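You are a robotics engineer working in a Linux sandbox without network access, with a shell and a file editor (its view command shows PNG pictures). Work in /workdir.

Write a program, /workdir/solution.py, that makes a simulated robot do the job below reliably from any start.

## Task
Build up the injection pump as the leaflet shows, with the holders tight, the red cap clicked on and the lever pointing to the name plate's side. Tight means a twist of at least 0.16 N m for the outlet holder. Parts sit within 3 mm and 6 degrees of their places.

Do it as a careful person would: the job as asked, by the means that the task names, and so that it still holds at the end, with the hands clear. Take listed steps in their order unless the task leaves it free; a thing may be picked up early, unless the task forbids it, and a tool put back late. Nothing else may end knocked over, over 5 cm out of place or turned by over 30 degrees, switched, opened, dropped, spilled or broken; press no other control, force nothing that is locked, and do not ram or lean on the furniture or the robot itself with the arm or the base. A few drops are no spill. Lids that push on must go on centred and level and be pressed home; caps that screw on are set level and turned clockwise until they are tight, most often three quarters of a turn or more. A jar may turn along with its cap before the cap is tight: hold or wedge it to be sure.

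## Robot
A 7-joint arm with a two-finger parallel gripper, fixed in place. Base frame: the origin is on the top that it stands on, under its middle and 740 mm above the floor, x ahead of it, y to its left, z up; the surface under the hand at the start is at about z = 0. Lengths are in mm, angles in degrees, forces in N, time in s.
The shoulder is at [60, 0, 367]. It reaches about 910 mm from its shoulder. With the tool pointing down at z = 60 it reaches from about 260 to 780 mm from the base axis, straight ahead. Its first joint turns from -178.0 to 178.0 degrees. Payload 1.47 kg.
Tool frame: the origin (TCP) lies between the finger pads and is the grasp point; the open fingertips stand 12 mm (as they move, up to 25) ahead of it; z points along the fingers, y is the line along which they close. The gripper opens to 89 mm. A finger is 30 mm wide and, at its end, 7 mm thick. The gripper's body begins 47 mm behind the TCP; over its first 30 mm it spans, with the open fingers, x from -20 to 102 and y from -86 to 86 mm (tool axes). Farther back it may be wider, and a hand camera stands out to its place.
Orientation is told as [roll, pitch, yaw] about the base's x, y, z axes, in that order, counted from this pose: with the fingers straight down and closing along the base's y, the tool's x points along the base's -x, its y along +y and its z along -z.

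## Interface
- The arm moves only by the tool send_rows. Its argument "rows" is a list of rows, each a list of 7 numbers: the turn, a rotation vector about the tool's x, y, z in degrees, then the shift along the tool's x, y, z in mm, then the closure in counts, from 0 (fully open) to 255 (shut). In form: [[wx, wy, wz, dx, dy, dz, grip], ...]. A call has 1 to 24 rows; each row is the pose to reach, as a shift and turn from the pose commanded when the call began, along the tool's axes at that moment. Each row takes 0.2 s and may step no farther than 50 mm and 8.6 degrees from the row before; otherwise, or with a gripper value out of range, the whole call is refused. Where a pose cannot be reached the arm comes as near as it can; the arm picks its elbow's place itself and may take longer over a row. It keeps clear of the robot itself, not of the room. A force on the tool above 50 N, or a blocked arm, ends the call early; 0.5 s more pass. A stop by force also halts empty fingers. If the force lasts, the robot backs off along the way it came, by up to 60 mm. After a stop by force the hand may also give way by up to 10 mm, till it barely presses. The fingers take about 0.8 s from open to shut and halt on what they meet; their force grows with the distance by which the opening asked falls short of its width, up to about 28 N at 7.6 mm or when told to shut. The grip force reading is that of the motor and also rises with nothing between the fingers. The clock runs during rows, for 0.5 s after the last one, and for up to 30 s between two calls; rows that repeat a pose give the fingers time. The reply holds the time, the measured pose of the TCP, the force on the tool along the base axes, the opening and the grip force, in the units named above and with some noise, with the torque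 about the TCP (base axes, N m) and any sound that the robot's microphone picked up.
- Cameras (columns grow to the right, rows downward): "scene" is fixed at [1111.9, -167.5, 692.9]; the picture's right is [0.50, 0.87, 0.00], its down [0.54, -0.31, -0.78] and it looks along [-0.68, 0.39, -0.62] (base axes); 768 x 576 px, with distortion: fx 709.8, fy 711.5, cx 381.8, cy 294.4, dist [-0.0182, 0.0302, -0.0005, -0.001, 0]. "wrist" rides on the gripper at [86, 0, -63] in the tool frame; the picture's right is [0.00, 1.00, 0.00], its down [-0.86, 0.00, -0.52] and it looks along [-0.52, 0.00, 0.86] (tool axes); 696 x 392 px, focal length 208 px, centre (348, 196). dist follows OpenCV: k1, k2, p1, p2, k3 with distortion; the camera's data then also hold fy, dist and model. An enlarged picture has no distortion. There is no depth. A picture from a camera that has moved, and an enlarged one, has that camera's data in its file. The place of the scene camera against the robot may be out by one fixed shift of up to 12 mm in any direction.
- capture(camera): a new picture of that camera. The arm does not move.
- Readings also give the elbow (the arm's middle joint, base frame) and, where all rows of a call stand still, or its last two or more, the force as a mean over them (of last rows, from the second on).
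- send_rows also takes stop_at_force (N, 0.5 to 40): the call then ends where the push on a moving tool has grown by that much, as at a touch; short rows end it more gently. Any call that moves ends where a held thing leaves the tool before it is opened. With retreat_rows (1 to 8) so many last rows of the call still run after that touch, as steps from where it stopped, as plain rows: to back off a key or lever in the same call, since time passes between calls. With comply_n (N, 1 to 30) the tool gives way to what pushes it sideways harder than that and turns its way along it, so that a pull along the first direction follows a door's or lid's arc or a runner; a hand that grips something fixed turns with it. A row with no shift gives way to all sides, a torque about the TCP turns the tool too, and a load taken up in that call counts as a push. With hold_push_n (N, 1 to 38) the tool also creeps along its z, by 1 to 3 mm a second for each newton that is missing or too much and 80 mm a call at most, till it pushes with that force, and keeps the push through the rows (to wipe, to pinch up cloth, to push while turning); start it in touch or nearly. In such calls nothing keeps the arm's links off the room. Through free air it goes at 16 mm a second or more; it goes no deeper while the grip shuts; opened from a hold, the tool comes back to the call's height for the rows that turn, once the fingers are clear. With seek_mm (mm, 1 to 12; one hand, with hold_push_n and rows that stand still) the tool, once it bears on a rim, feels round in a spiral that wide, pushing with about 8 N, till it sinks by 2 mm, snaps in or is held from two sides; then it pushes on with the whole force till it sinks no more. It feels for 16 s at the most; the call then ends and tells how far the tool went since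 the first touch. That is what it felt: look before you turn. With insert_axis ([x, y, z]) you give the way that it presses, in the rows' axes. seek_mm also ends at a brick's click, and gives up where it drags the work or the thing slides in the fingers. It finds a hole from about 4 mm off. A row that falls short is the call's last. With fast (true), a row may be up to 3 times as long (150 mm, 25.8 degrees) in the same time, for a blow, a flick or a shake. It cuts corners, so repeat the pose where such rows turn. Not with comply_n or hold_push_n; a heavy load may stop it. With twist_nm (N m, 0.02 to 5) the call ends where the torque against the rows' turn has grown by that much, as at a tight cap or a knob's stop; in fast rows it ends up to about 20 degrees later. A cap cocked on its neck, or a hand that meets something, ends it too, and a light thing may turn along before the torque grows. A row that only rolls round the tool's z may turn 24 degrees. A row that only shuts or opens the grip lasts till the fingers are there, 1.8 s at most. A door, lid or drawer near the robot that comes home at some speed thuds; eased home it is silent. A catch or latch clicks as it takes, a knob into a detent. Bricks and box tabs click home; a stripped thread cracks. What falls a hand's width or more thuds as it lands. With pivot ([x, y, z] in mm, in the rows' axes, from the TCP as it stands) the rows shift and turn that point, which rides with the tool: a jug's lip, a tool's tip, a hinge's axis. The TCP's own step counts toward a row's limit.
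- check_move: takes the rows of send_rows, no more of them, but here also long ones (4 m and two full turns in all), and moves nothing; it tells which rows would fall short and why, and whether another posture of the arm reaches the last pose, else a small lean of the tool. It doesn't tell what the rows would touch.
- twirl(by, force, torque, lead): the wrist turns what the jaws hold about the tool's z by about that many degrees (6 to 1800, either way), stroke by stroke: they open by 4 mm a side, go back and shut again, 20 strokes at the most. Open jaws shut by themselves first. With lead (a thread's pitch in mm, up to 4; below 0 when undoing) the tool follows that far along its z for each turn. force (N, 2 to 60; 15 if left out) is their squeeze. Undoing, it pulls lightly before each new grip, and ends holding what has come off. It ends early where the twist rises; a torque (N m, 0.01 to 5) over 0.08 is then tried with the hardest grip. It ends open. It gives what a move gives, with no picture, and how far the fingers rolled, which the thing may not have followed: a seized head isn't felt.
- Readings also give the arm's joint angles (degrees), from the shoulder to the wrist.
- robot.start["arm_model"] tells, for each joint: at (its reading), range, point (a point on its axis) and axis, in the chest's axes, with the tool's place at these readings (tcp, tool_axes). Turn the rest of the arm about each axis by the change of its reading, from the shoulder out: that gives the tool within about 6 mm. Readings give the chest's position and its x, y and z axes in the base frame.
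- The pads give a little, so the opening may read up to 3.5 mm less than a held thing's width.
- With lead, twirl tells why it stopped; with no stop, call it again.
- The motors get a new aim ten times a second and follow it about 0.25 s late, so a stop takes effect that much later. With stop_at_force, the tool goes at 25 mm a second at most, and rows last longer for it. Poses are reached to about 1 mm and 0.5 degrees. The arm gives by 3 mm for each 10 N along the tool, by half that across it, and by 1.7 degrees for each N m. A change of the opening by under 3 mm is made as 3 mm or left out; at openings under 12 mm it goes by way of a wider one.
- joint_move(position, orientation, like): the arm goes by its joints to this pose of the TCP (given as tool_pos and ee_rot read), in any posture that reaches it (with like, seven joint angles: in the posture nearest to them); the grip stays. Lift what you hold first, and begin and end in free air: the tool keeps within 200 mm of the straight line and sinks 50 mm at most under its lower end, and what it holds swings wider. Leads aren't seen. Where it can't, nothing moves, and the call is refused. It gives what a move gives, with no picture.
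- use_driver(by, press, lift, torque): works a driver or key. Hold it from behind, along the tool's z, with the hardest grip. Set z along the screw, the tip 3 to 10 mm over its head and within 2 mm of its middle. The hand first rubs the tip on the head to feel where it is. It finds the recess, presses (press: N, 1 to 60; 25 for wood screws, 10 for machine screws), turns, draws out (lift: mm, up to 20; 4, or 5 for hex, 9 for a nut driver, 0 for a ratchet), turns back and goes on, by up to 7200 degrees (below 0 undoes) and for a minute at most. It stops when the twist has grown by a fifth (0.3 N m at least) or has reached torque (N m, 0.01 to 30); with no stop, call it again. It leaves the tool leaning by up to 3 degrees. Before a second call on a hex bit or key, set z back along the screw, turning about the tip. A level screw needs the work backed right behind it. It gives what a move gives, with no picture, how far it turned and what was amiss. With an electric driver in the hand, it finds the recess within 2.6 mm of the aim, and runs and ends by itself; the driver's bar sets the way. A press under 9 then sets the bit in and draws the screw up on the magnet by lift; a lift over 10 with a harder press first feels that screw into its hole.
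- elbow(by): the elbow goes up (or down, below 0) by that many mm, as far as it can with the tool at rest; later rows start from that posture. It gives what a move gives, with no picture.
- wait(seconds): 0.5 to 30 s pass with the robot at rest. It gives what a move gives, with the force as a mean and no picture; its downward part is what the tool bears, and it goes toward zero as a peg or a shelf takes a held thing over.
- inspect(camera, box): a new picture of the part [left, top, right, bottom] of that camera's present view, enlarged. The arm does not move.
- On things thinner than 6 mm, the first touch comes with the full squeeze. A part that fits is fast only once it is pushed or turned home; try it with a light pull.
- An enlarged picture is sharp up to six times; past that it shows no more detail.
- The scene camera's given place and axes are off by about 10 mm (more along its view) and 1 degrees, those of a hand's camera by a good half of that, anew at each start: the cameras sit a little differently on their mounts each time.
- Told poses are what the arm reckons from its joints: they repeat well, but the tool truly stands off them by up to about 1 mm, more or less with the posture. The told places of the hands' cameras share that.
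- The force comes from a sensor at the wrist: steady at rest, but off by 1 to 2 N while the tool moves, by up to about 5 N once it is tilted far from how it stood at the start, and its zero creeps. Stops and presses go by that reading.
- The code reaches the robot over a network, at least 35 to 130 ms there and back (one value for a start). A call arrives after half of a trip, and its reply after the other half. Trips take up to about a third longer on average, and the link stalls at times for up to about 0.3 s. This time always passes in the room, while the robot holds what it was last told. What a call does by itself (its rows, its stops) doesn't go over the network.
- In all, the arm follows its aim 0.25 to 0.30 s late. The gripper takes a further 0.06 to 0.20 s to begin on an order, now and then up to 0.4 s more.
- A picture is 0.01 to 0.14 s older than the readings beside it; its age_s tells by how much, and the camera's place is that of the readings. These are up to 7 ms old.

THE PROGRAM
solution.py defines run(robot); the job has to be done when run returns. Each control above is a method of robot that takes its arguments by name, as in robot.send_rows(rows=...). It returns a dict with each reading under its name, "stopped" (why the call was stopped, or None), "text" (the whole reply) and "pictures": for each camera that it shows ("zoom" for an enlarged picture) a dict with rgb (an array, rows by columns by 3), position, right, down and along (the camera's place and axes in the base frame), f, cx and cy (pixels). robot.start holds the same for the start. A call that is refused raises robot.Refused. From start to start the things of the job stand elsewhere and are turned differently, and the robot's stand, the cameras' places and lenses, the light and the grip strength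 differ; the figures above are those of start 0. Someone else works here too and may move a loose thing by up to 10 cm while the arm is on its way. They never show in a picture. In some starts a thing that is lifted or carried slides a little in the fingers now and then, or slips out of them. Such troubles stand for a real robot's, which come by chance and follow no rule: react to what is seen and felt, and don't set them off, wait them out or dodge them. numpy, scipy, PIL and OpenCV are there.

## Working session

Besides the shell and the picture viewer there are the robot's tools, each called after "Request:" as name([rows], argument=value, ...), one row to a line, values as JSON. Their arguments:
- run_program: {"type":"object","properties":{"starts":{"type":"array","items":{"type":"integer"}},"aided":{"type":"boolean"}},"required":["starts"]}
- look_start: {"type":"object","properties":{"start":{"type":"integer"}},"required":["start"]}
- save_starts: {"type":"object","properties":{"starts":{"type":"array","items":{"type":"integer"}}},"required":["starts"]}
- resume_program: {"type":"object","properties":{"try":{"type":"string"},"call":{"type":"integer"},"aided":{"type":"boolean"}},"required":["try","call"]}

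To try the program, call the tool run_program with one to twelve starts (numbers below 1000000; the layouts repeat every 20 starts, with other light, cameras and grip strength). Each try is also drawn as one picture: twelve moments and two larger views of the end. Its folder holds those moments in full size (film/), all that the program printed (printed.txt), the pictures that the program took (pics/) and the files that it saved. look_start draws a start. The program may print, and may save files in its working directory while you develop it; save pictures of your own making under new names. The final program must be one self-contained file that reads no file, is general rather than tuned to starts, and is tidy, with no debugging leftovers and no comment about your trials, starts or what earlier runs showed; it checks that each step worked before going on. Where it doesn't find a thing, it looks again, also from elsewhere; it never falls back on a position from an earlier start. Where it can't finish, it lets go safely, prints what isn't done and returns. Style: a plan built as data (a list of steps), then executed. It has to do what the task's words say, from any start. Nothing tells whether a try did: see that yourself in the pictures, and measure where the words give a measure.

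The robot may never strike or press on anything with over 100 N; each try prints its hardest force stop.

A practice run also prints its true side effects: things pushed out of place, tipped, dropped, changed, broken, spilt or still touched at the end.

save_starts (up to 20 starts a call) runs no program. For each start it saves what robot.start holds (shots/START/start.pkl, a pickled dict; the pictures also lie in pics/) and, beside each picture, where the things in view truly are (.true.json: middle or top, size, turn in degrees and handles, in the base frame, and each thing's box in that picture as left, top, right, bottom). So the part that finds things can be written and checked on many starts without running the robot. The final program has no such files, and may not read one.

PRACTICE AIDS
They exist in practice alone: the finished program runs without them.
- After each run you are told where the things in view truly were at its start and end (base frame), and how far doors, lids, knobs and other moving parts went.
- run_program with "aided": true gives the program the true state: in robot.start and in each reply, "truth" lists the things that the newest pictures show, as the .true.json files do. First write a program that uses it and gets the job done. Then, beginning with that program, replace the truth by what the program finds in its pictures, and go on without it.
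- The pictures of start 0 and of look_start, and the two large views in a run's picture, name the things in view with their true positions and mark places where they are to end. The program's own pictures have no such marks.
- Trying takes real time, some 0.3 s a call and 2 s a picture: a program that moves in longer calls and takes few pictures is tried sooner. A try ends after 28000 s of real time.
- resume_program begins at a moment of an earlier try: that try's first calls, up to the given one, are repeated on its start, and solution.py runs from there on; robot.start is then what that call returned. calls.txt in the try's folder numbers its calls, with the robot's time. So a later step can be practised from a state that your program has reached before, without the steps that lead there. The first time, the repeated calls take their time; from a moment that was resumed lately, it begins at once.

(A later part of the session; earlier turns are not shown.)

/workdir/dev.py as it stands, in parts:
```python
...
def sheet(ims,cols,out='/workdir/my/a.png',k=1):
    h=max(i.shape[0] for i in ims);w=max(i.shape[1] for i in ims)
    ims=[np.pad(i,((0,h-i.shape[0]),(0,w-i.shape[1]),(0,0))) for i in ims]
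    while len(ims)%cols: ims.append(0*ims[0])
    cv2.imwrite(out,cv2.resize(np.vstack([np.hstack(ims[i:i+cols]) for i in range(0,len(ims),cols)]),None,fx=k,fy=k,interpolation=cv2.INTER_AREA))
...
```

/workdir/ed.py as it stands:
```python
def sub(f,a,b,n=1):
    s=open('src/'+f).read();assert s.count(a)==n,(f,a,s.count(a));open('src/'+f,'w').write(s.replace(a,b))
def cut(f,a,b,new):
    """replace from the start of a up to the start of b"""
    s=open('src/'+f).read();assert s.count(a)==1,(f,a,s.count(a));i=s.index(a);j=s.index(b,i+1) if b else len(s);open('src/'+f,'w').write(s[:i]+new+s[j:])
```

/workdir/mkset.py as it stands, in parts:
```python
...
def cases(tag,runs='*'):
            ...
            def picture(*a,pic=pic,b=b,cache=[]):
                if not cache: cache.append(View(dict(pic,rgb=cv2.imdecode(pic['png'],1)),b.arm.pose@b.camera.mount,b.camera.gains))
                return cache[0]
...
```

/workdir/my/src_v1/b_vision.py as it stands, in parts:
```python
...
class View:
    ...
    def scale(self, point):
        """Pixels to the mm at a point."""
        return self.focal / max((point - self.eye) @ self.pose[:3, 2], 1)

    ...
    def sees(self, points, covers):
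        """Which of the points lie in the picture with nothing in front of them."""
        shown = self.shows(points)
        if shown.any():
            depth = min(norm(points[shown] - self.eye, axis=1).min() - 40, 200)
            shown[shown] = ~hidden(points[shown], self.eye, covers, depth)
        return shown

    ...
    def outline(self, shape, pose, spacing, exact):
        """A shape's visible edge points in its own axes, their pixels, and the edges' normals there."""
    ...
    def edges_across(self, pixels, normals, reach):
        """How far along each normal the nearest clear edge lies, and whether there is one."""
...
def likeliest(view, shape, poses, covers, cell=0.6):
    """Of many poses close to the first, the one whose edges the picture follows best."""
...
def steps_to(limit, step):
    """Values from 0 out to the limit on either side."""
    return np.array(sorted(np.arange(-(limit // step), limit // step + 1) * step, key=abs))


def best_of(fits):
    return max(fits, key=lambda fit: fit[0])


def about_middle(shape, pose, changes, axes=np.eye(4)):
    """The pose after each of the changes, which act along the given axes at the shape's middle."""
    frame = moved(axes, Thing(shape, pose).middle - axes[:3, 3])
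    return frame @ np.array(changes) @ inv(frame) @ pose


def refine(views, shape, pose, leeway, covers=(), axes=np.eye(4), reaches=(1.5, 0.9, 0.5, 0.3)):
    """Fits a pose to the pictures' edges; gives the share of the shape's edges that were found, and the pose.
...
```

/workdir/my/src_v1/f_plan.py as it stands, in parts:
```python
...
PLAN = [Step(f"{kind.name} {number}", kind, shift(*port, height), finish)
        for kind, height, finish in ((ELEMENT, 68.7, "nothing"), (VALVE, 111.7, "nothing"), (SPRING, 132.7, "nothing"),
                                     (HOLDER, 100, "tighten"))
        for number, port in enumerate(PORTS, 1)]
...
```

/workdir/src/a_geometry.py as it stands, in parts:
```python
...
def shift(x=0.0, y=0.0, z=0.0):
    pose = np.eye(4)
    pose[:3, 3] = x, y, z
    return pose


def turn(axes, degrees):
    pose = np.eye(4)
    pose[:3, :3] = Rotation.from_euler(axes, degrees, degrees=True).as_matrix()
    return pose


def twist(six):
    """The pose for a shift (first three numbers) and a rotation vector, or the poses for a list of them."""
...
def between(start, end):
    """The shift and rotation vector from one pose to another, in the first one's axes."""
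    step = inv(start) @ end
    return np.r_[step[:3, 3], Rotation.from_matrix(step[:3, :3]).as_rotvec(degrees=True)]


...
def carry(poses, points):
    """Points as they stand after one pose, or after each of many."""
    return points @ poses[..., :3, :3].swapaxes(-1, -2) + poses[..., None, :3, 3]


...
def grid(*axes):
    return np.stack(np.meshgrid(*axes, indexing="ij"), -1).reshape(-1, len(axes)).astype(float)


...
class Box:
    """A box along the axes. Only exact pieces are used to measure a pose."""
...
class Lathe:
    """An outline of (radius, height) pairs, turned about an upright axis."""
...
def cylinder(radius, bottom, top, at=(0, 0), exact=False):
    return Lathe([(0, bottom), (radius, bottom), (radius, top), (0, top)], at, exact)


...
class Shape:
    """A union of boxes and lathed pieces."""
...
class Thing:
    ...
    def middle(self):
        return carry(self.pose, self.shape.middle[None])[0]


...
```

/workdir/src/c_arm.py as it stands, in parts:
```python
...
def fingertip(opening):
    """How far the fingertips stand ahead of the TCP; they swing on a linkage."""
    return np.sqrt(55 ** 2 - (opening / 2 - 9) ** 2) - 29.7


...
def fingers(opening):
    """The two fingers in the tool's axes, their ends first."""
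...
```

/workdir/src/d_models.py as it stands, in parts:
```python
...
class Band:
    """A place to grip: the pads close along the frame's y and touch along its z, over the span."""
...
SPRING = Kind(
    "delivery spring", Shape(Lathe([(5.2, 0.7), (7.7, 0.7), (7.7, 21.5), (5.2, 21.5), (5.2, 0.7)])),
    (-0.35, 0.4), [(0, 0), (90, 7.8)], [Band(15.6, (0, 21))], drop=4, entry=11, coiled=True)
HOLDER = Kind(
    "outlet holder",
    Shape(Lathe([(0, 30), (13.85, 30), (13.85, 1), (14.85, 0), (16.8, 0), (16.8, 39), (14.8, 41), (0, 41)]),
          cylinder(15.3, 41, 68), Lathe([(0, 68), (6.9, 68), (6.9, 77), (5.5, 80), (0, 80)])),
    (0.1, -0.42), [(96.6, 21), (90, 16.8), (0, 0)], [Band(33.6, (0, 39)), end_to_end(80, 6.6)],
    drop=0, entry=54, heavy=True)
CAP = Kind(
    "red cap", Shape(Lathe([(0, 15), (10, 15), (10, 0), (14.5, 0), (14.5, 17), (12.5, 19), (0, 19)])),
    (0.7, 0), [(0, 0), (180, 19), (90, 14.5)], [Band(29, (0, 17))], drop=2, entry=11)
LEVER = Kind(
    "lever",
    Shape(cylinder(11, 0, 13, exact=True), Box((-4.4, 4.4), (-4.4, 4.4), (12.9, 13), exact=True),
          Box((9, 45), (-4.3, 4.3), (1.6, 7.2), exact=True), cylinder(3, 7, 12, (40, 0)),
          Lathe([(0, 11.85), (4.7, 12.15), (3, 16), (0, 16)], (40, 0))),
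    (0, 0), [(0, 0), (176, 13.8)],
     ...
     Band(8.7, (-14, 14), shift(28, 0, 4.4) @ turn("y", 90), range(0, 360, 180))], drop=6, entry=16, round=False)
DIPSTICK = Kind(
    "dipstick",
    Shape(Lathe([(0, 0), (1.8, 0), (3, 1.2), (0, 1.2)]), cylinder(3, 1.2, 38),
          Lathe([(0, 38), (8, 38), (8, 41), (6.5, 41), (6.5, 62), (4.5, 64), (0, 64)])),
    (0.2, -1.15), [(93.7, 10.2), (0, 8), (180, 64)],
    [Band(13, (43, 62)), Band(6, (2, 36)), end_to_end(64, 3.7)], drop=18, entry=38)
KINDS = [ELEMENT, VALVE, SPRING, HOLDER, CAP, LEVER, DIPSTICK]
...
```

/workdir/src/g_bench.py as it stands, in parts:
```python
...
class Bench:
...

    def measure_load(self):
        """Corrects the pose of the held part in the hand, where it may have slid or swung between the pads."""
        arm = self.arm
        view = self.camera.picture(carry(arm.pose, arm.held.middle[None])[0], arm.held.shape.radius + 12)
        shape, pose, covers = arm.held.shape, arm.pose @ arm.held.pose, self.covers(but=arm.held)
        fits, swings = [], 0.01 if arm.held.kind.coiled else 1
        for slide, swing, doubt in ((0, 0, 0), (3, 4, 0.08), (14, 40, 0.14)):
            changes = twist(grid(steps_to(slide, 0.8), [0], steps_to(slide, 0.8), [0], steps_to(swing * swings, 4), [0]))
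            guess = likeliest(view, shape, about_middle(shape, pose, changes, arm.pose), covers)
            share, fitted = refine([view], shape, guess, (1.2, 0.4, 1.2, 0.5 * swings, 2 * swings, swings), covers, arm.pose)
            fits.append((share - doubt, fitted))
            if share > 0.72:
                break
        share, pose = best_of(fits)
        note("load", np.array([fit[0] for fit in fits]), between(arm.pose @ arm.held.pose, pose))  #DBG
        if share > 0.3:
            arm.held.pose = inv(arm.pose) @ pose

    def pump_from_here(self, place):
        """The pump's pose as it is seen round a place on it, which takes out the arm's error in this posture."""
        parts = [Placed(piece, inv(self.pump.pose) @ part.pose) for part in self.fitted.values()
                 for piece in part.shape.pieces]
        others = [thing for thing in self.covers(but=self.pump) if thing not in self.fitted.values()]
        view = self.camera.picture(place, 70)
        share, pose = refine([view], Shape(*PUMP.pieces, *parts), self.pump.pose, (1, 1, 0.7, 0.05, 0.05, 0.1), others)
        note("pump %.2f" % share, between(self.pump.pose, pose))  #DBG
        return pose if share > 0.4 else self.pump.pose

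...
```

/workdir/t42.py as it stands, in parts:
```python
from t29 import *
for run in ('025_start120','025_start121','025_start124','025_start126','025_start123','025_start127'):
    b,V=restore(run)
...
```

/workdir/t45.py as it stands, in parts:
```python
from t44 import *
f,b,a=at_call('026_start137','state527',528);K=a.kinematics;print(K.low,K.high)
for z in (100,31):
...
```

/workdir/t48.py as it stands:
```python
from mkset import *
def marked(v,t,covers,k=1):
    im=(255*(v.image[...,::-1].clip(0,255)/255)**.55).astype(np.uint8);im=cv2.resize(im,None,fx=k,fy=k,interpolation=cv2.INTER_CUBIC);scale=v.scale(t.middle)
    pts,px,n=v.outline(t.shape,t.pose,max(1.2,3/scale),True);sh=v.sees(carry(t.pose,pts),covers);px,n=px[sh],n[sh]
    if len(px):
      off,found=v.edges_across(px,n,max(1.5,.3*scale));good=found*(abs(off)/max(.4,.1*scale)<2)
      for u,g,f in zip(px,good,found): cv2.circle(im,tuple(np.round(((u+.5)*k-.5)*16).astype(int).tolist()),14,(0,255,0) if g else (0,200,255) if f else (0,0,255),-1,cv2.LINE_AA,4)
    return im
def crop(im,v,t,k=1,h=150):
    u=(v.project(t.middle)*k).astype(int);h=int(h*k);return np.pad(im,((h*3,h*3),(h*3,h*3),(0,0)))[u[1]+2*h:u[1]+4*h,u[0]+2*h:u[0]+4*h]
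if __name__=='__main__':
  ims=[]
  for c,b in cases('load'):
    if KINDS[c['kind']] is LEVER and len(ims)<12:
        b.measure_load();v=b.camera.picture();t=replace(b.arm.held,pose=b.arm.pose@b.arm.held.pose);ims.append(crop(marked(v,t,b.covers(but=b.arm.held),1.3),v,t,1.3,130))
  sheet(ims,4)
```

View /workdir/my/a.png

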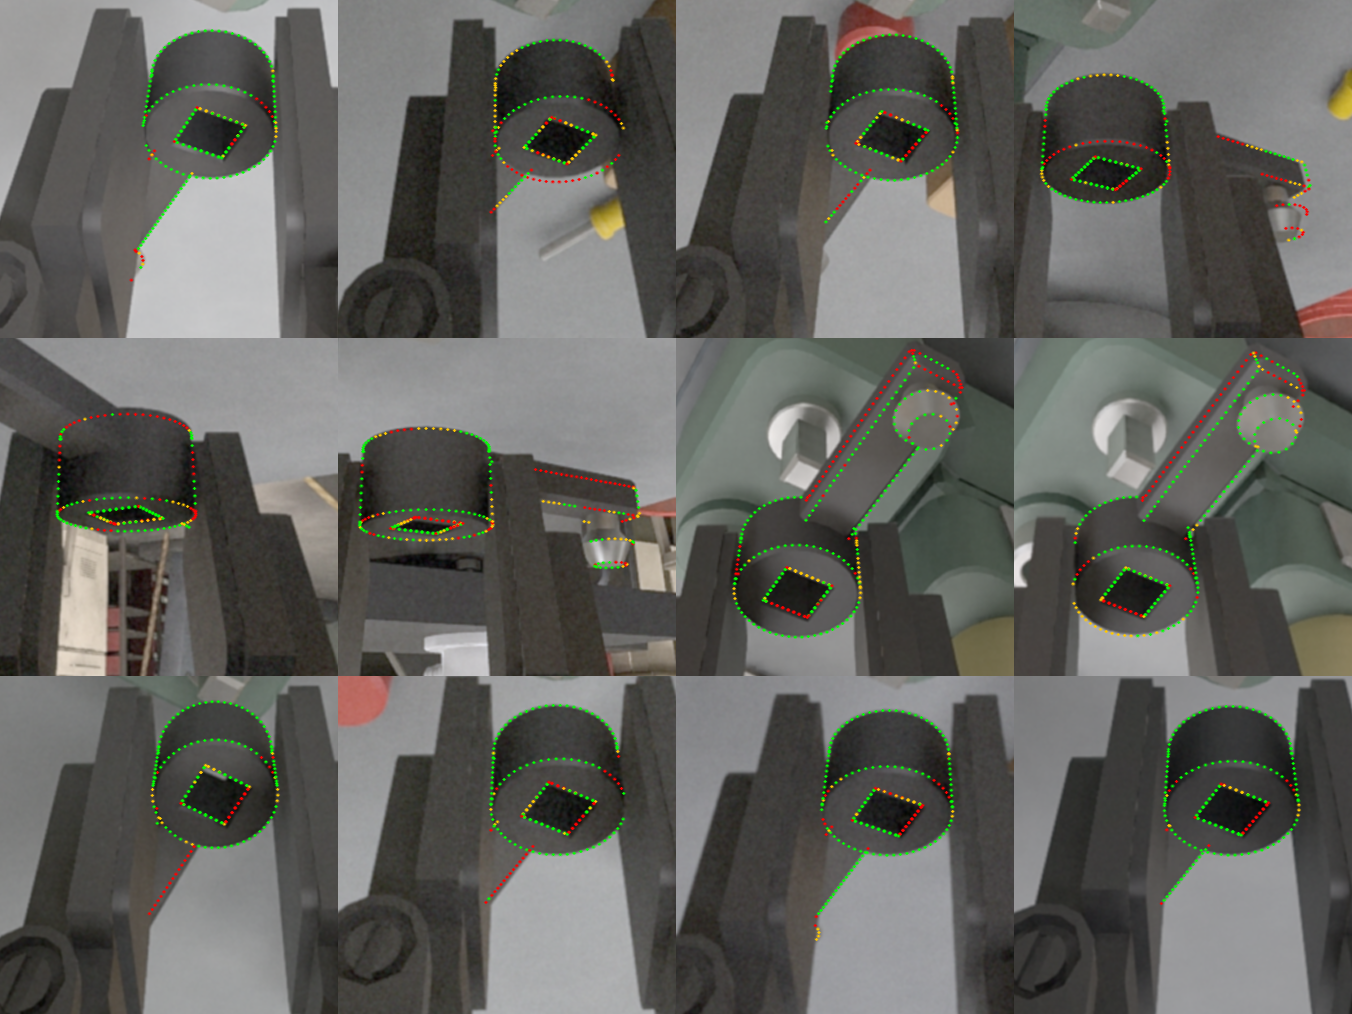

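```bash
cd /workdir && cat > t49.py <<'E'
from t48 import *
note=lambda *a:None
import dev;dev.note=note
D=[]
for tag in ('load','seat'):
  for c,b in cases(tag,'02[56]*'):
    if (KINDS[c['kind']] if tag=='load' else PLAN[c['step']].kind) is LEVER and c['run'] not in('025_start120','026_start137'):
        v=b.camera.picture()
        if tag=='load': D.append([v,b.arm.pose@b.arm.held.pose,[Thing(fingers(b.arm.width),b.arm.pose)]])
        else: D.append([v,b.pump.pose@twist(c['pump'])@PLAN[12].seat@shift(z=.4)@turn('y',1.5),[Thing(fingers(b.arm.width),b.arm.pose)]])
def shape(p):
    R,H,hole,w,lo,hi,L,sx,r1,z1,r2,z2=p
    return Shape(cylinder(R,0,H,exact=True),Box((-hole,hole),(-hole,hole),(H-.1,H),exact=True),Box((9,L),(-w,w),(lo,hi),exact=True),cylinder(3,7,12,(sx,0)),Lathe([(0,z1-.3),(r1,z1),(r2,z2),(0,z2)],(sx,0)))
p=np.array([11,13,4.55,4.6,.5,7.2,45.3,40,4.7,12.15,3,16])
def offs(S,v,pose,cov,reach):
    sc=v.scale(pose[:3,3]);pts,px,n=v.outline(S,pose,max(1.2,3/sc),True);sh=v.sees(carry(pose,pts),cov);o,f=v.edges_across(px[sh],n[sh],reach*sc);return f*np.exp(-(o/sc/.25)**2)
for it in range(3):
    S=shape(p);sh=[]
    for d in D:
        s,d[1]=best_of(refine([d[0]],S,d[1]@turn('z',t),(1,1,1,2,2,3),d[2]) for t in ((0,-3,3) if it==0 else (0,)));sh.append(s)
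    print(p,np.mean(sh),np.sort(sh)[:6],flush=True)
    for i in range(len(p)):
        ds=(-.5,-.25,-.1,0,.1,.25,.5) if i>2 else (-.1,0,.1)
        sc=[np.concatenate([offs(shape(p+dd*np.eye(len(p))[i]),*d,.6) for d in D]).mean() for dd in ds];p[i]+=ds[np.argmax(sc)]
print(p)
S=shape(p);ims=[]
for v,pose,cov in D:
    t=Thing(S,refine([v],S,pose,(1,1,1,2,2,3),cov)[1]);ims.append(crop(marked(v,t,cov,1),v,t,1,170))
sheet(ims[3:9]+ims[-6:],4)
E
OMP_NUM_THREADS=1 python t49.py
```

```text
[11.   13.    4.55  4.6   0.5   7.2  45.3  40.    4.7  12.15  3.   16.  ] 0.7078868138786576 [0.52 0.59 0.59 0.62 0.65 0.65]
[11.   13.    4.55  4.6   0.25  7.2  45.2  40.    4.7  12.15  3.   16.  ] 0.7091154854379522 [0.55 0.58 0.6  0.61 0.65 0.67]
[11.   13.    4.55  4.6   0.15  7.1  45.2  40.    4.7  12.15  3.   15.9 ] 0.7112387847190464 [0.57 0.59 0.61 0.62 0.65 0.65]
[11.   13.    4.55  4.6   0.05  7.1  45.2  40.    4.8  12.25  3.   15.9 ]
```

View /workdir/my/a.png

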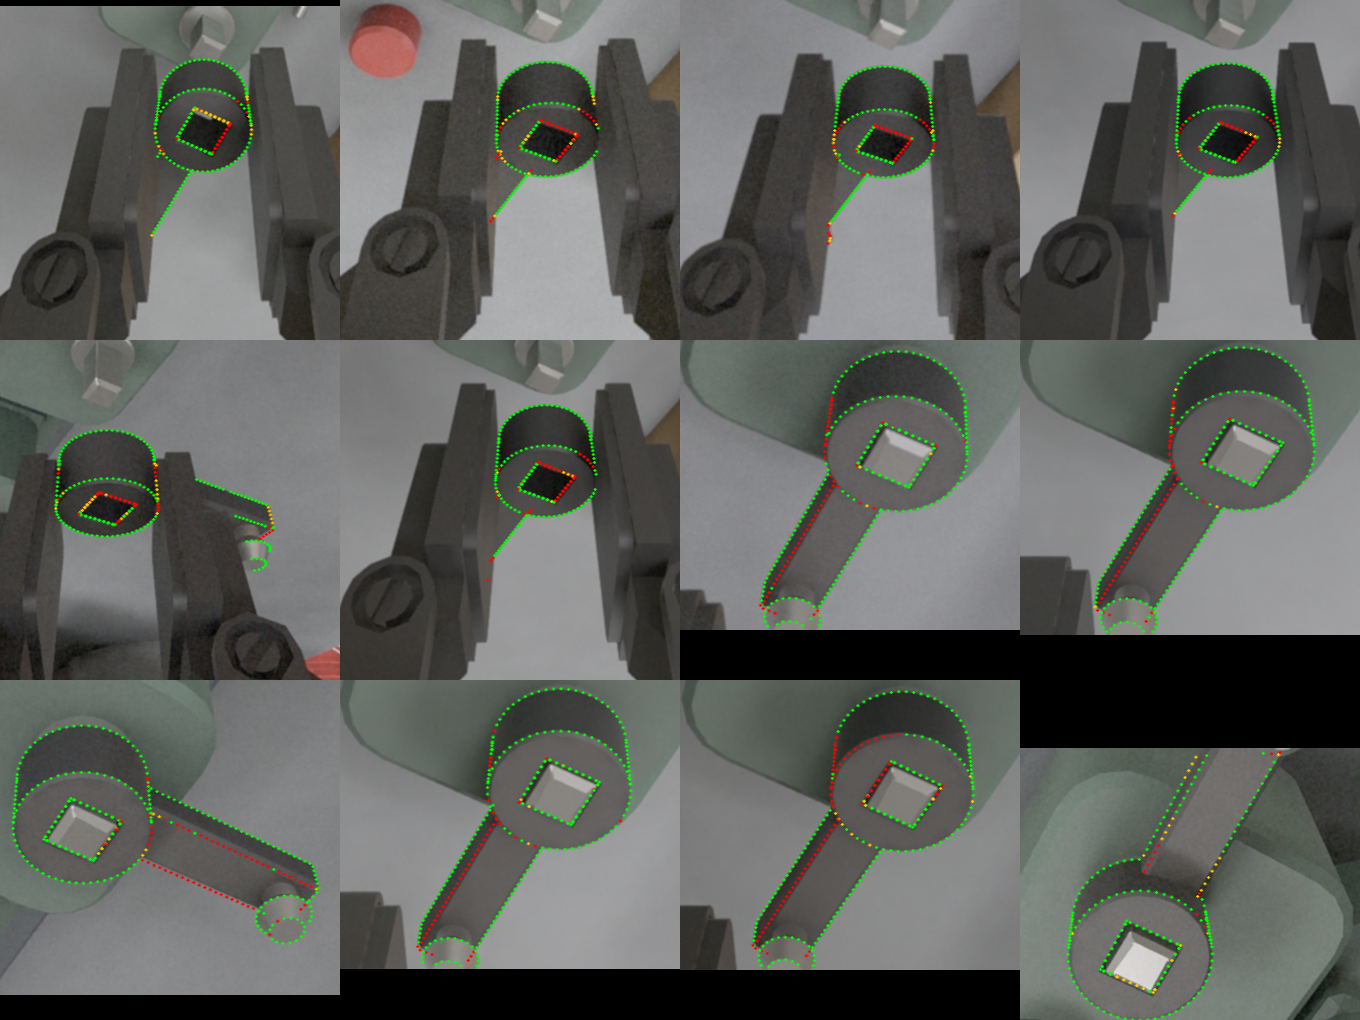

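```bash
cd /workdir && python - <<'E'
s=open('t49.py').read()
a=s.index('def shape(p)');b=s.index('def offs')
s=s[:a]+'''def shape(p):
    R,H,hole,w,lo,hi,L,ch,hc,sx,r1,z1,r2,z2=p
    return Shape(Lathe([(0,0),(R,0),(R,H-hc),(R-hc,H),(0,H)]),Box((-hole,hole),(-hole,hole),(H-.1,H),exact=True),Box((9,L),(-w,w),(lo+ch,hi-ch),exact=True),Box((9,L-ch),(-w+ch,w-ch),(lo,hi),exact=True),cylinder(3,7,12,(sx,0)),Lathe([(0,z1-.3),(r1,z1),(r2,z2),(0,z2)],(sx,0)))
p=np.array([11,13,4.4,5,0,7,45.3,1,.4,40,4.7,12.15,3,16])
'''+s[b:]
s=s.replace("ds=(-.5,-.25,-.1,0,.1,.25,.5) if i>2 else (-.1,0,.1)","ds=(-.4,-.15,0,.15,.4) if i>2 and i!=8 else (-.1,0,.1)")
open('t49.py','w').write(s)
E
OMP_NUM_THREADS=1 python t49.py
```

```text
[11.   13.    4.4   5.    0.    7.   45.3   1.    0.4  40.    4.7  12.15  3.   16.  ] 0.6696996718586027 [0.47 0.57 0.57 0.6  0.61 0.61]
[11.   13.1   4.5   5.    0.    6.85 44.9   1.    0.5  40.    4.7  12.15  3.   15.85] 0.7020993903967206 [0.55 0.59 0.6  0.62 0.63 0.63]
[11.   13.2   4.6   5.   -0.15  6.85 44.9   1.    0.6  40.    4.7  12.15  3.   15.85] 0.7558932421664989 [0.6  0.66 0.69 0.7  0.7  0.71]
[11.   13.2   4.7   5.   -0.15  6.7  44.75  1.    0.6  40.    4.85 12.3   3.   15.85]
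```

View /workdir/my/a.png

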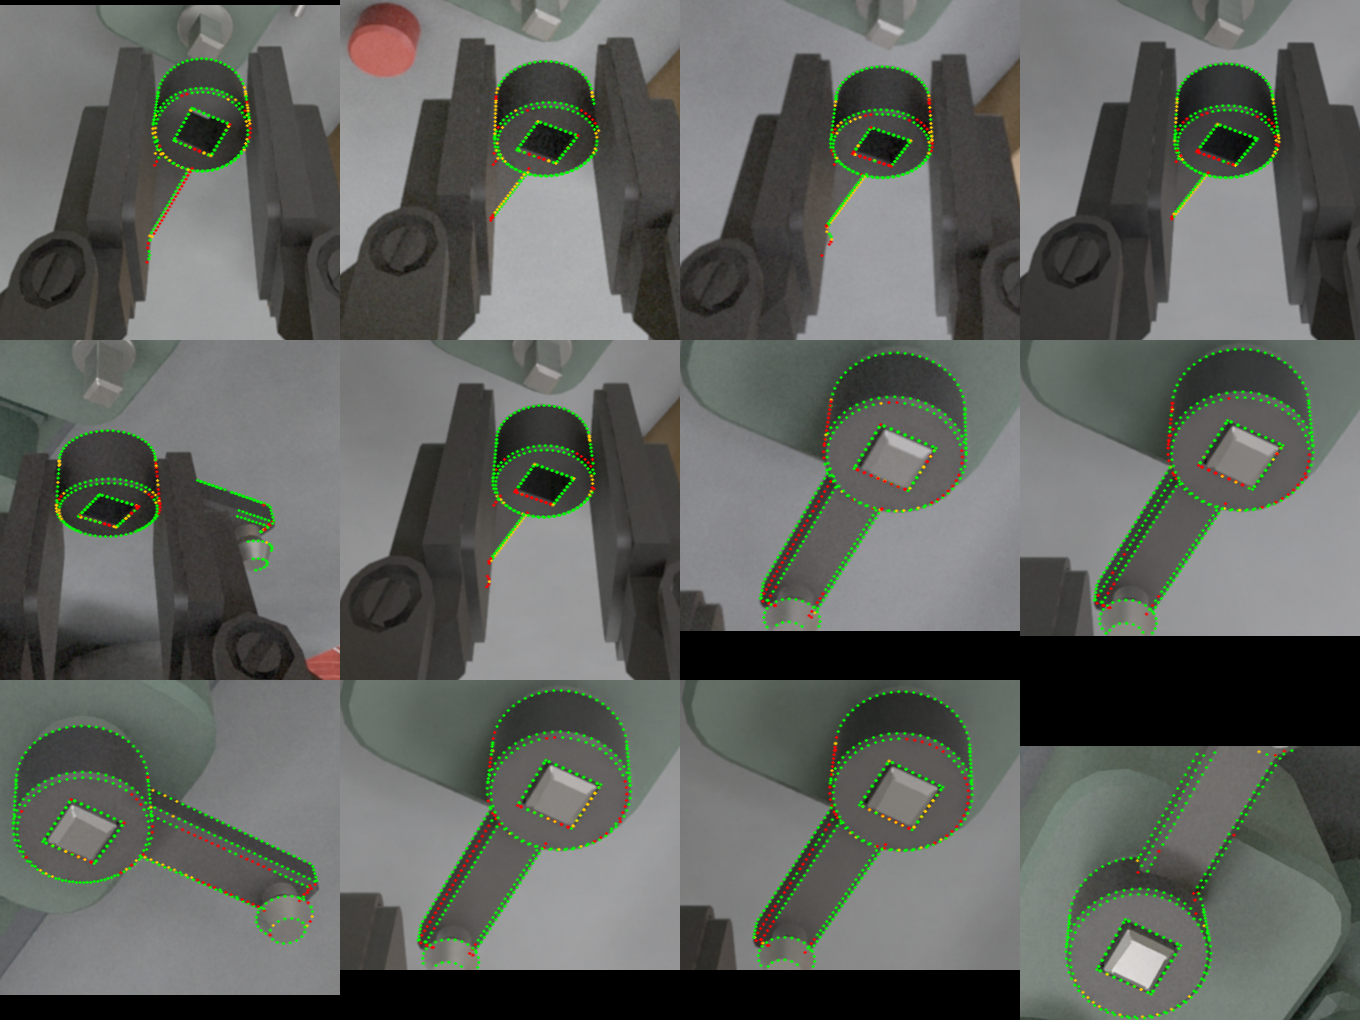

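```bash
cd /workdir && sed -i 's/^p=np.array(.*/p=np.array([11,13.2,4.7,5,0,6.8,44.8,1,.6,40,4.8,12.3,3,15.9])/' t49.py && OMP_NUM_THREADS=1 python t49.py
```

```text
[11.  13.2  4.7  5.   0.   6.8 44.8  1.   0.6 40.   4.8 12.3  3.  15.9] 0.7830113052688169 [0.61 0.7  0.7  0.73 0.74 0.74]
[11.   13.2   4.8   5.   -0.15  6.8  44.8   1.    0.6  40.    4.8  12.15  3.   15.9 ] 0.7941883078352352 [0.61 0.68 0.7  0.73 0.73 0.74]
[11.   13.2   4.8   5.   -0.15  6.65 44.8   1.    0.6  40.    4.8  12.15  3.   15.75] 0.7995857204703198 [0.61 0.69 0.69 0.73 0.73 0.75]
[11.   13.2   4.8   5.   -0.3   6.65 44.8   1.    0.6  40.    4.8  12.15  3.   15.75]
```

```bash
cd /workdir && python - <<'E'
from ed import *
cut('d_models.py','    Shape(cylinder(11, 0, 13, exact=True)','DIPSTICK = Kind','''    Shape(Lathe([(0, 0.3), (11, 0.3), (11, 12.9), (10.4, 13.5), (0, 13.5)]),
          Box((-4.8, 4.8), (-4.8, 4.8), (13.4, 13.5), exact=True),
          Box((9, 44.8), (-5, 5), (1, 6), exact=True), Box((9, 43.8), (-4, 4), (0, 7), exact=True),
          cylinder(3, 7, 12, (40, 0)), Lathe([(0, 12.15), (4.8, 12.45), (3, 16), (0, 16)], (40, 0))),
    (0, 0), [(0, 0), (176, 14.2)],
    [Band(22, (0, 13), spins=range(0, 360, 30), tilts=range(-45, 46, 15)),
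     Band(10, (-14, 14), shift(28, 0, 3.5) @ turn("y", 90), range(0, 360, 180))], drop=6, entry=16, round=False)
''')
cut('g_bench.py','    def measure_load','    def pump_from_here','''    def measure_load(self):
        """Corrects the pose of the held part, which may have slid or swung between the pads; tells if it was seen."""
        arm, shape = self.arm, self.arm.held.shape
        view = self.camera.picture(carry(arm.pose, arm.held.middle[None])[0], shape.radius + 20)
        pads, covers = shift(z=fingertip(arm.width) - 10), self.covers(but=arm.held)
        fits, free = [], 0.01 if arm.held.kind.coiled else 1
        for swings, slide, doubt in (([0], 0, 0), ([0], 3, 0.08), (steps_to(84 * free, 7), 14, 0.16)):
            wobbles = (0, -2.4, 2.4) if slide else [0]
            changes = twist(grid(steps_to(slide, 0.8), [0], steps_to(slide, 0.8), [0], free * np.array(wobbles), [0]))
            for swing in swings:
                pose = arm.pose @ pads @ turn("y", swing) @ inv(pads) @ arm.held.pose
                guess = likeliest(view, shape, about_middle(shape, pose, changes, arm.pose), covers)
                share, pose = refine([view], shape, guess, (1.2, 0.4, 1.2, 0.5 * free, 2 * free, free), covers, arm.pose)
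                fits.append((share - doubt, pose))
            if best_of(fits)[0] + doubt > 0.68:
                break
        share, pose = best_of(fits)
        note("load", np.array([fits[0][0], share]), len(fits), between(arm.pose @ arm.held.pose, pose))  #DBG
        if share > 0.35:
            arm.held.pose = inv(arm.pose) @ pose
        return share > 0.35

''')
E
cat > t50.py <<'E'
from t48 import *
import dev
L=[];dev.note=lambda *a:L.append(a)
rng=np.random.default_rng(int(sys.argv[2]));n=0;bad=0
for c,b in cases('load',sys.argv[1]):
    a=b.arm;h0=a.held.pose.copy();t0=time.time();ok=b.measure_load();l=L[-1];h1=a.held.pose.copy();K=a.held.kind
    d=between(h0,h1)
    if not ok or norm(d[:3])>3 or norm(d[3:5])>4 or l[1][1]<.55: print(c['run'],c['call'],K.name,ok,l[1:],'%.1fs'%(time.time()-t0),flush=True)
    if K in (HOLDER,LEVER,DIPSTICK,CAP) or rng.random()<.3:
        piv=shift(rng.uniform(-8,8),0,fingertip(a.width)-rng.uniform(2,18));sw=rng.uniform(-60,60)*(K is not SPRING)
        a.held.pose=shift(rng.uniform(-4,4),0,rng.uniform(-6,2))@piv@turn('y',sw)@inv(piv)@h1;ok=b.measure_load();d=between(h1,a.held.pose);n+=1
        if norm(d[:3])>1.5 or norm(d[3:5])>3: bad+=1;print('   PERT',c['run'],c['call'],K.name,'%.0f'%sw,ok,L[-1][1],'true %.2f'%l[1][1],d,flush=True)
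print(n,bad)
E
(OMP_NUM_THREADS=1 python t50.py '026*' 0 > my/o1.txt &  OMP_NUM_THREADS=1 python t50.py '02[25]*' 1 > my/o2.txt; wait); cut -c1-170 my/o1.txt my/o2.txt
```

```text
026_start128 452 outlet holder True (array([0.59, 0.68]), 2, array([ 2.33, -0.03,  1.43, -0.84, -4.24,  0.01])) 0.1s
026_start128 530 red cap True (array([0.26, 0.82]), 2, array([-0.89,  0.29, -3.7 ,  0.73,  0.13,  0.  ])) 0.1s
026_start130 469 red cap True (array([0.9, 0.9]), 1, array([-0.32, -0.4 , -2.98, -0.15,  0.1 , -0.  ])) 0.0s
   PERT 026_start133 531 dipstick -49 True [0.36 0.4 ] true 0.81 [ 2.86  0.04  4.43  0.04 -1.33  0.02]
   PERT 026_start137 282 delivery spring 0 True [0.74 0.74] true 0.68 [-1.95 -0.24 -1.39 -0.   -0.   -0.  ]
026_start137 309 delivery spring True (array([0.65, 0.66]), 2, array([-2.72, -0.41, -2.3 , -0.  ,  0.02,  0.  ])) 0.0s
026_start138 351 outlet holder True (array([0.23, 0.53]), 27, array([-9.03,  0.34,  4.05,  0.48, 43.23, -0.08])) 2.3s
62 2
   PERT 022_start10 469 lever 42 True [0.24 0.51] true 0.72 [ 2.07  0.85 -1.69  0.33 -1.12  0.46]
   PERT 022_start11 361 delivery spring 0 True [0.59 0.59] true 0.59 [-3.1  -1.09  1.46 -0.   -0.    0.  ]
   PERT 022_start11 414 outlet holder -57 True [0.24 0.56] true 0.74 [ 4.29 -2.23  0.72 -1.81 -3.4   0.7 ]
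022_start11 504 outlet holder True (array([0.27, 0.63]), 27, array([-1.05, -0.35, -7.44, -0.93,  1.03,  0.  ])) 2.6s
022_start11 554 outlet holder False (array([0.3 , 0.32]), 27, array([-29.04,   7.5 ,  11.28,  21.66,  81.33,  -0.34])) 2.6s
   PERT 022_start11 554 outlet holder -52 True [0.2  0.45] true 0.32 [  7.95  -2.71  28.94 -25.34 -90.98  -0.07]
   PERT 022_start2 515 red cap 1 True [0.7 0.7] true 0.94 [-0.72  0.23  1.39 -0.28 -1.1   0.  ]
   PERT 022_start5 221 delivery valve 41 True [0.27 0.39] true 0.86 [  15.48   -0.13   26.25   -0.16 -121.63   -0.57]
   PERT 022_start5 388 outlet holder -14 True [0.29 0.49] true 0.75 [-22.89   0.09   9.7   -0.65  92.44  -0.07]
025_start120 444 outlet holder True (array([0.19, 0.49]), 27, array([-3.83, -0.11,  0.77, -0.22, 21.62,  0.02])) 2.3s
   PERT 025_start121 540 dipstick -49 True [0.33 0.51] true 0.67 [ 2.2   0.5   3.85  0.21 -0.95 -0.02]
   PERT 025_start126 216 delivery valve -49 False [0.3  0.33] true 0.87 [-14.4   -0.03   5.15  -0.12  48.99  -0.01]
   PERT 025_start127 399 outlet holder -44 True [0.24 0.37] true 0.64 [ 0.81 -0.07 -0.88 -0.4  -3.88  0.2 ]
   PERT 025_start127 549 dipstick 28 True [0.32 0.46] true 0.58 [-75.59  -0.06  71.1   -0.11  88.03  -0.12]
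86 11
```

```bash
cd /workdir && python - <<'E'
from ed import *
cut('g_bench.py','    def measure_load','    def pump_from_here','''    def measure_load(self):
        """Corrects the pose of the held part, which may have slid or swung between the pads; tells if it was seen."""
        arm, shape, free = self.arm, self.arm.held.shape, 0.01 if self.arm.held.kind.coiled else 1
        view = self.camera.picture(carry(arm.pose, arm.held.middle[None])[0], shape.radius + 20)
        pads, covers = arm.pose @ shift(z=fingertip(arm.width) - 10), self.covers(but=arm.held)

        def fit(pose, slide, wobble, doubt):
            slides = steps_to(slide, 0.5 + slide / 36)
            changes = twist(grid(slides, [0], slides, [0], steps_to(wobble * free, 2.4), [0]))
            guess = likeliest(view, shape, about_middle(shape, pose, changes, pads), covers)
            share, pose = refine([view], shape, guess, (1.2, 0.4, 1.2, 0.5 * free, 2 * free, free), covers, pads)
            return share - doubt, pose

        taken = arm.pose @ arm.held.pose
        share, pose = best_of([fit(taken, 0, 0, 0), fit(taken, 4, 5, 0.08)])
        if share < 0.66:
            swung = [fit(pads @ turn("y", swing) @ inv(pads) @ taken, 18, 3, 0) for swing in steps_to(84 * free, 7)]
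            likely = [fit(guess, 4, 5, 0.16) for _, guess in sorted(swung, key=lambda each: -each[0])[:4]]
            share, pose = best_of([(share, pose), *likely])
        note("load", np.array([share, share]), between(taken, pose))  #DBG
        if share > 0.35:
            arm.held.pose = inv(arm.pose) @ pose
        return share > 0.35

''')
E
(OMP_NUM_THREADS=1 python t50.py '026*' 0 > my/o1.txt &  OMP_NUM_THREADS=1 python t50.py '02[25]*' 1 > my/o2.txt; wait); cut -c1-170 my/o1.txt my/o2.txt; grep -B3 -A6 "^ 554 \|^ 504 " runs/022_start11/log.txt | cut -c1-140
```

```text
026_start128 452 outlet holder True (array([0.67, 0.67]), array([ 2.31, -0.03,  1.51, -0.86, -4.33,  0.01])) 0.1s
026_start128 530 red cap True (array([0.82, 0.82]), array([-0.89,  0.24, -3.75,  0.74,  0.12,  0.01])) 0.1s
   PERT 026_start130 225 delivery valve 53 True [0.4 0.4] true 0.81 [-2.74 -1.72 -3.89 -0.64  0.83  0.1 ]
026_start130 469 red cap True (array([0.9, 0.9]), array([-0.32, -0.4 , -2.98, -0.15,  0.1 , -0.  ])) 0.1s
   PERT 026_start133 531 dipstick -49 True [0.36 0.36] true 0.81 [  9.11  -0.02   8.61   0.14 -51.66   0.36]
   PERT 026_start137 282 delivery spring 0 True [0.74 0.74] true 0.68 [-1.95 -0.24 -1.39 -0.   -0.   -0.  ]
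   PERT 026_start137 309 delivery spring 0 True [0.66 0.66] true 0.65 [-1.84 -0.23 -1.34  0.    0.   -0.  ]
   PERT 026_start138 178 pumping element -49 True [0.4 0.4] true 0.72 [ 1.32 -0.02 -1.07  0.47  3.86 -0.33]
026_start138 351 outlet holder True (array([0.53, 0.53]), array([-9.05,  0.33,  4.05,  0.46, 43.25, -0.07])) 2.6s
62 5
   PERT 022_start10 469 lever 42 True [0.54 0.54] true 0.72 [ 1.36  0.49 -1.1   0.07 -0.76  0.65]
   PERT 022_start11 361 delivery spring 0 True [0.59 0.59] true 0.59 [-3.1  -1.09  1.46 -0.   -0.    0.  ]
   PERT 022_start11 414 outlet holder -57 True [0.56 0.56] true 0.74 [ 4.28 -2.24  0.7  -1.81 -3.37  0.69]
022_start11 504 outlet holder True (array([0.63, 0.63]), array([-1.03, -0.35, -7.43, -0.99,  1.02, -0.02])) 3.0s
022_start11 554 outlet holder True (array([0.36, 0.36]), array([-1.97,  1.18,  0.9 ,  5.66, 22.04, -0.12])) 3.3s
   PERT 022_start11 554 outlet holder -52 True [0.57 0.57] true 0.36 [  1.52  -0.07   0.72  -5.91 -22.06  -0.09]
   PERT 022_start11 622 lever 23 True [0.49 0.49] true 0.63 [ 1.76  1.4  -1.37  0.63 -0.95  2.77]
   PERT 022_start2 220 delivery valve -29 True [0.37 0.37] true 0.84 [-10.78   0.03  10.38   0.06  27.18  -0.1 ]
   PERT 022_start2 438 outlet holder 35 True [0.41 0.41] true 0.81 [ 4.46  0.18 -3.93 -0.21 -2.44  0.06]
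   PERT 022_start2 487 lever 0 True [0.53 0.53] true 0.67 [ 1.65  0.86 -1.28  0.38 -1.2   3.39]
   PERT 022_start5 221 delivery valve 41 False [0.32 0.32] true 0.86 [ 10.83   0.03   3.36   0.14 -40.95  -0.04]
   PERT 022_start5 388 outlet holder -14 True [0.48 0.48] true 0.75 [-21.86   0.48   8.99  -0.23  91.9   -0.13]
   PERT 022_start5 1281 dipstick 42 True [0.5 0.5] true 0.83 [-3.39 -0.12 -0.68 -0.2   2.17  0.08]
   PERT 025_start120 349 outlet holder -25 False [0.34 0.34] true 0.66 [  2.51   0.05   3.63   0.15 -25.48   0.24]
025_start120 444 outlet holder True (array([0.57, 0.57]), array([-3.51, -0.06,  0.66, -0.13, 20.87, -0.  ])) 3.0s
   PERT 025_start121 540 dipstick -49 True [0.42 0.42] true 0.67 [ -0.18   0.    -2.55   9.14 -35.09  -0.3 ]
   PERT 025_start127 399 outlet holder -44 True [0.37 0.37] true 0.64 [ 0.86 -0.07 -0.84 -0.43 -3.8   0.2 ]
   PERT 025_start127 481 lever 30 True [0.47 0.47] true 0.62 [ 1.52  0.91 -1.39  0.14 -0.88  1.69]
   PERT 025_start127 549 dipstick 28 True [0.64 0.64] true 0.58 [-69.53  -0.01  86.45  -0.12  92.75  -0.56]
86 16
 495 grip 33.6 33.2 [-0.34  0.26 -0.42  0.    0.09  0.  ]
 496 bring 4.1 tilt 90 [ 15.  20.   5. 167. 124.  93.  -7.]
 497 refused [ 15.  19.  46. 154. 133. -34. -64.] [ 22. -13.  31. 159.  88.   1.   7.]
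 504 load [0.39 0.73] [-1.12 -0.09 -7.43 -0.73  1.16  0.  ]
 505 pump 0.53 [-0.89  0.37  0.03 -0.   -0.01 -0.01]
 509 lower  [-0.11  0.2  -0.31] [-1.5, -0.3, -2.6]
 513 pump 0.40 [-0.74  0.32 -0.18 -0.   -0.01  0.01]
 514 seated 0.96 [-0.22  0.02 -1.52 -0.13 -0.33 -0.  ]
 521 pump 0.43 [ 0.25  0.22  0.33 -0.   -0.   -0.  ]
 525 twirl None 1030.0 7 [0.0, -0.08, 0.0]
--
 548 bring 0.9 tilt 24 [ 15.  17.  31. 159.  66. -27. 157.]
 548 refused [ 49.  -4.   0. 169.  70.  28.  -1.] [ 70. -19. -16. 159. 132. -33.  93.]
 549 refused [ 59. -12.  -8. 164. 101.  -2.  46.] [ 70. -19. -16. 159. 132. -33.  93.]
 554 load [0.72] [-0.27  0.49 -0.38 -0.08 -0.09 -0.01]
 557 lower  [0.2  0.55 1.56] [-0.3, 0.2, -1.3]
 559 take outlet holder [412. 145.  16.] direct cost 6.6 tilt 37/60 w34
 564 measure 0.86 [ 1.35  3.54 -0.64  0.48 -0.65  0.07]
 570 grip 33.6 33.5 [-0.07 -0.06  0.01  0.22 -0.09  0.03]
 571 bring 1.9 tilt 60 [  23.   31.    1.  108.   44.   87. -148.]
 571 refused [ 14.  31.   4. 116.   9.  68.  12.] [  23.   26.    0.  108.   44.   92. -144.]
```

```bash
cd /workdir && cat > t51.py <<'E'
from t48 import *
import dev
L=[];dev.note=lambda *a:L.append(a);ims=[]
W={('022_start5',388):-14,('025_start120',349):-25,('022_start2',438):35,('022_start2',220):-29}
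for r in sorted({k[0] for k in W}):
  for c,b in cases('load',r):
    if (r,c['call']) in W:
        a=b.arm;b.measure_load();h1=a.held.pose.copy();v=b.camera.picture();cov=b.covers(but=a.held);S=a.held.shape;T=a.pose@h1
        ims.append(marked(v,Thing(S,T),cov));pads=a.pose@shift(z=10)
        for off in ((0,0),(6,-8),(-10,6),(12,12)):
            p=a.pose@shift(off[0],0,off[1])@h1;sl=steps_to(18,1);g=likeliest(v,S,about_middle(S,p,twist(grid(sl,[0],sl,[0],steps_to(3,2.4),[0])),pads),cov);print(r,c['call'],off,between(T,g),refine([v],S,g,(1.2,.4,1.2,.5,2,1),cov,pads)[0])
sheet(ims,2)
E
OMP_NUM_THREADS=1 python t51.py
```

```text
022_start2 220 (0, 0) [-6.01 -0.   -4.99  0.    0.   -0.  ] 0.4646017699115044
022_start2 220 (6, -8) [-6.01 -0.   -4.99  0.    0.   -0.  ] 0.4646017699115044
022_start2 220 (-10, 6) [-6.01 -0.   -4.99  0.    0.   -0.  ] 0.4646017699115044
022_start2 220 (12, 12) [-6.01 -0.   -4.99  0.    0.   -0.  ] 0.4646017699115044
022_start2 438 (0, 0) [ 0.  0. -0.  0. -0. -0.] 0.8105726872246696
022_start2 438 (6, -8) [-0. -0. -0.  0. -0. -0.] 0.8105726872246696
022_start2 438 (-10, 6) [-0.  0. -0.  0. -0. -0.] 0.8105726872246696
022_start2 438 (12, 12) [ 0.  0. -0.  0. -0. -0.] 0.8105726872246696
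022_start5 388 (0, 0) [ 3.04  0.02  0.4   0.02 -2.4   0.  ] 0.5950413223140496
022_start5 388 (6, -8) [ 3.04  0.02  0.4   0.02 -2.4   0.  ] 0.5950413223140496
022_start5 388 (-10, 6) [ 3.04  0.02  0.4   0.02 -2.4   0.  ] 0.5950413223140496
022_start5 388 (12, 12) [ 3.04  0.02  0.4   0.02 -2.4   0.  ] 0.5950413223140496
025_start120 349 (0, 0) [ 3.54  0.03  1.27  0.01 -2.4   0.02] 0.38858695652173914
025_start120 349 (6, -8) [ 3.54  0.03  1.27  0.01 -2.4   0.02] 0.38858695652173914
025_start120 349 (-10, 6) [ 3.54  0.03  1.27  0.01 -2.4   0.02] 0.38858695652173914
025_start120 349 (12, 12) [ 4.91  0.04  1.63  0.01 -2.4   0.02] 0.44054054054054054
```

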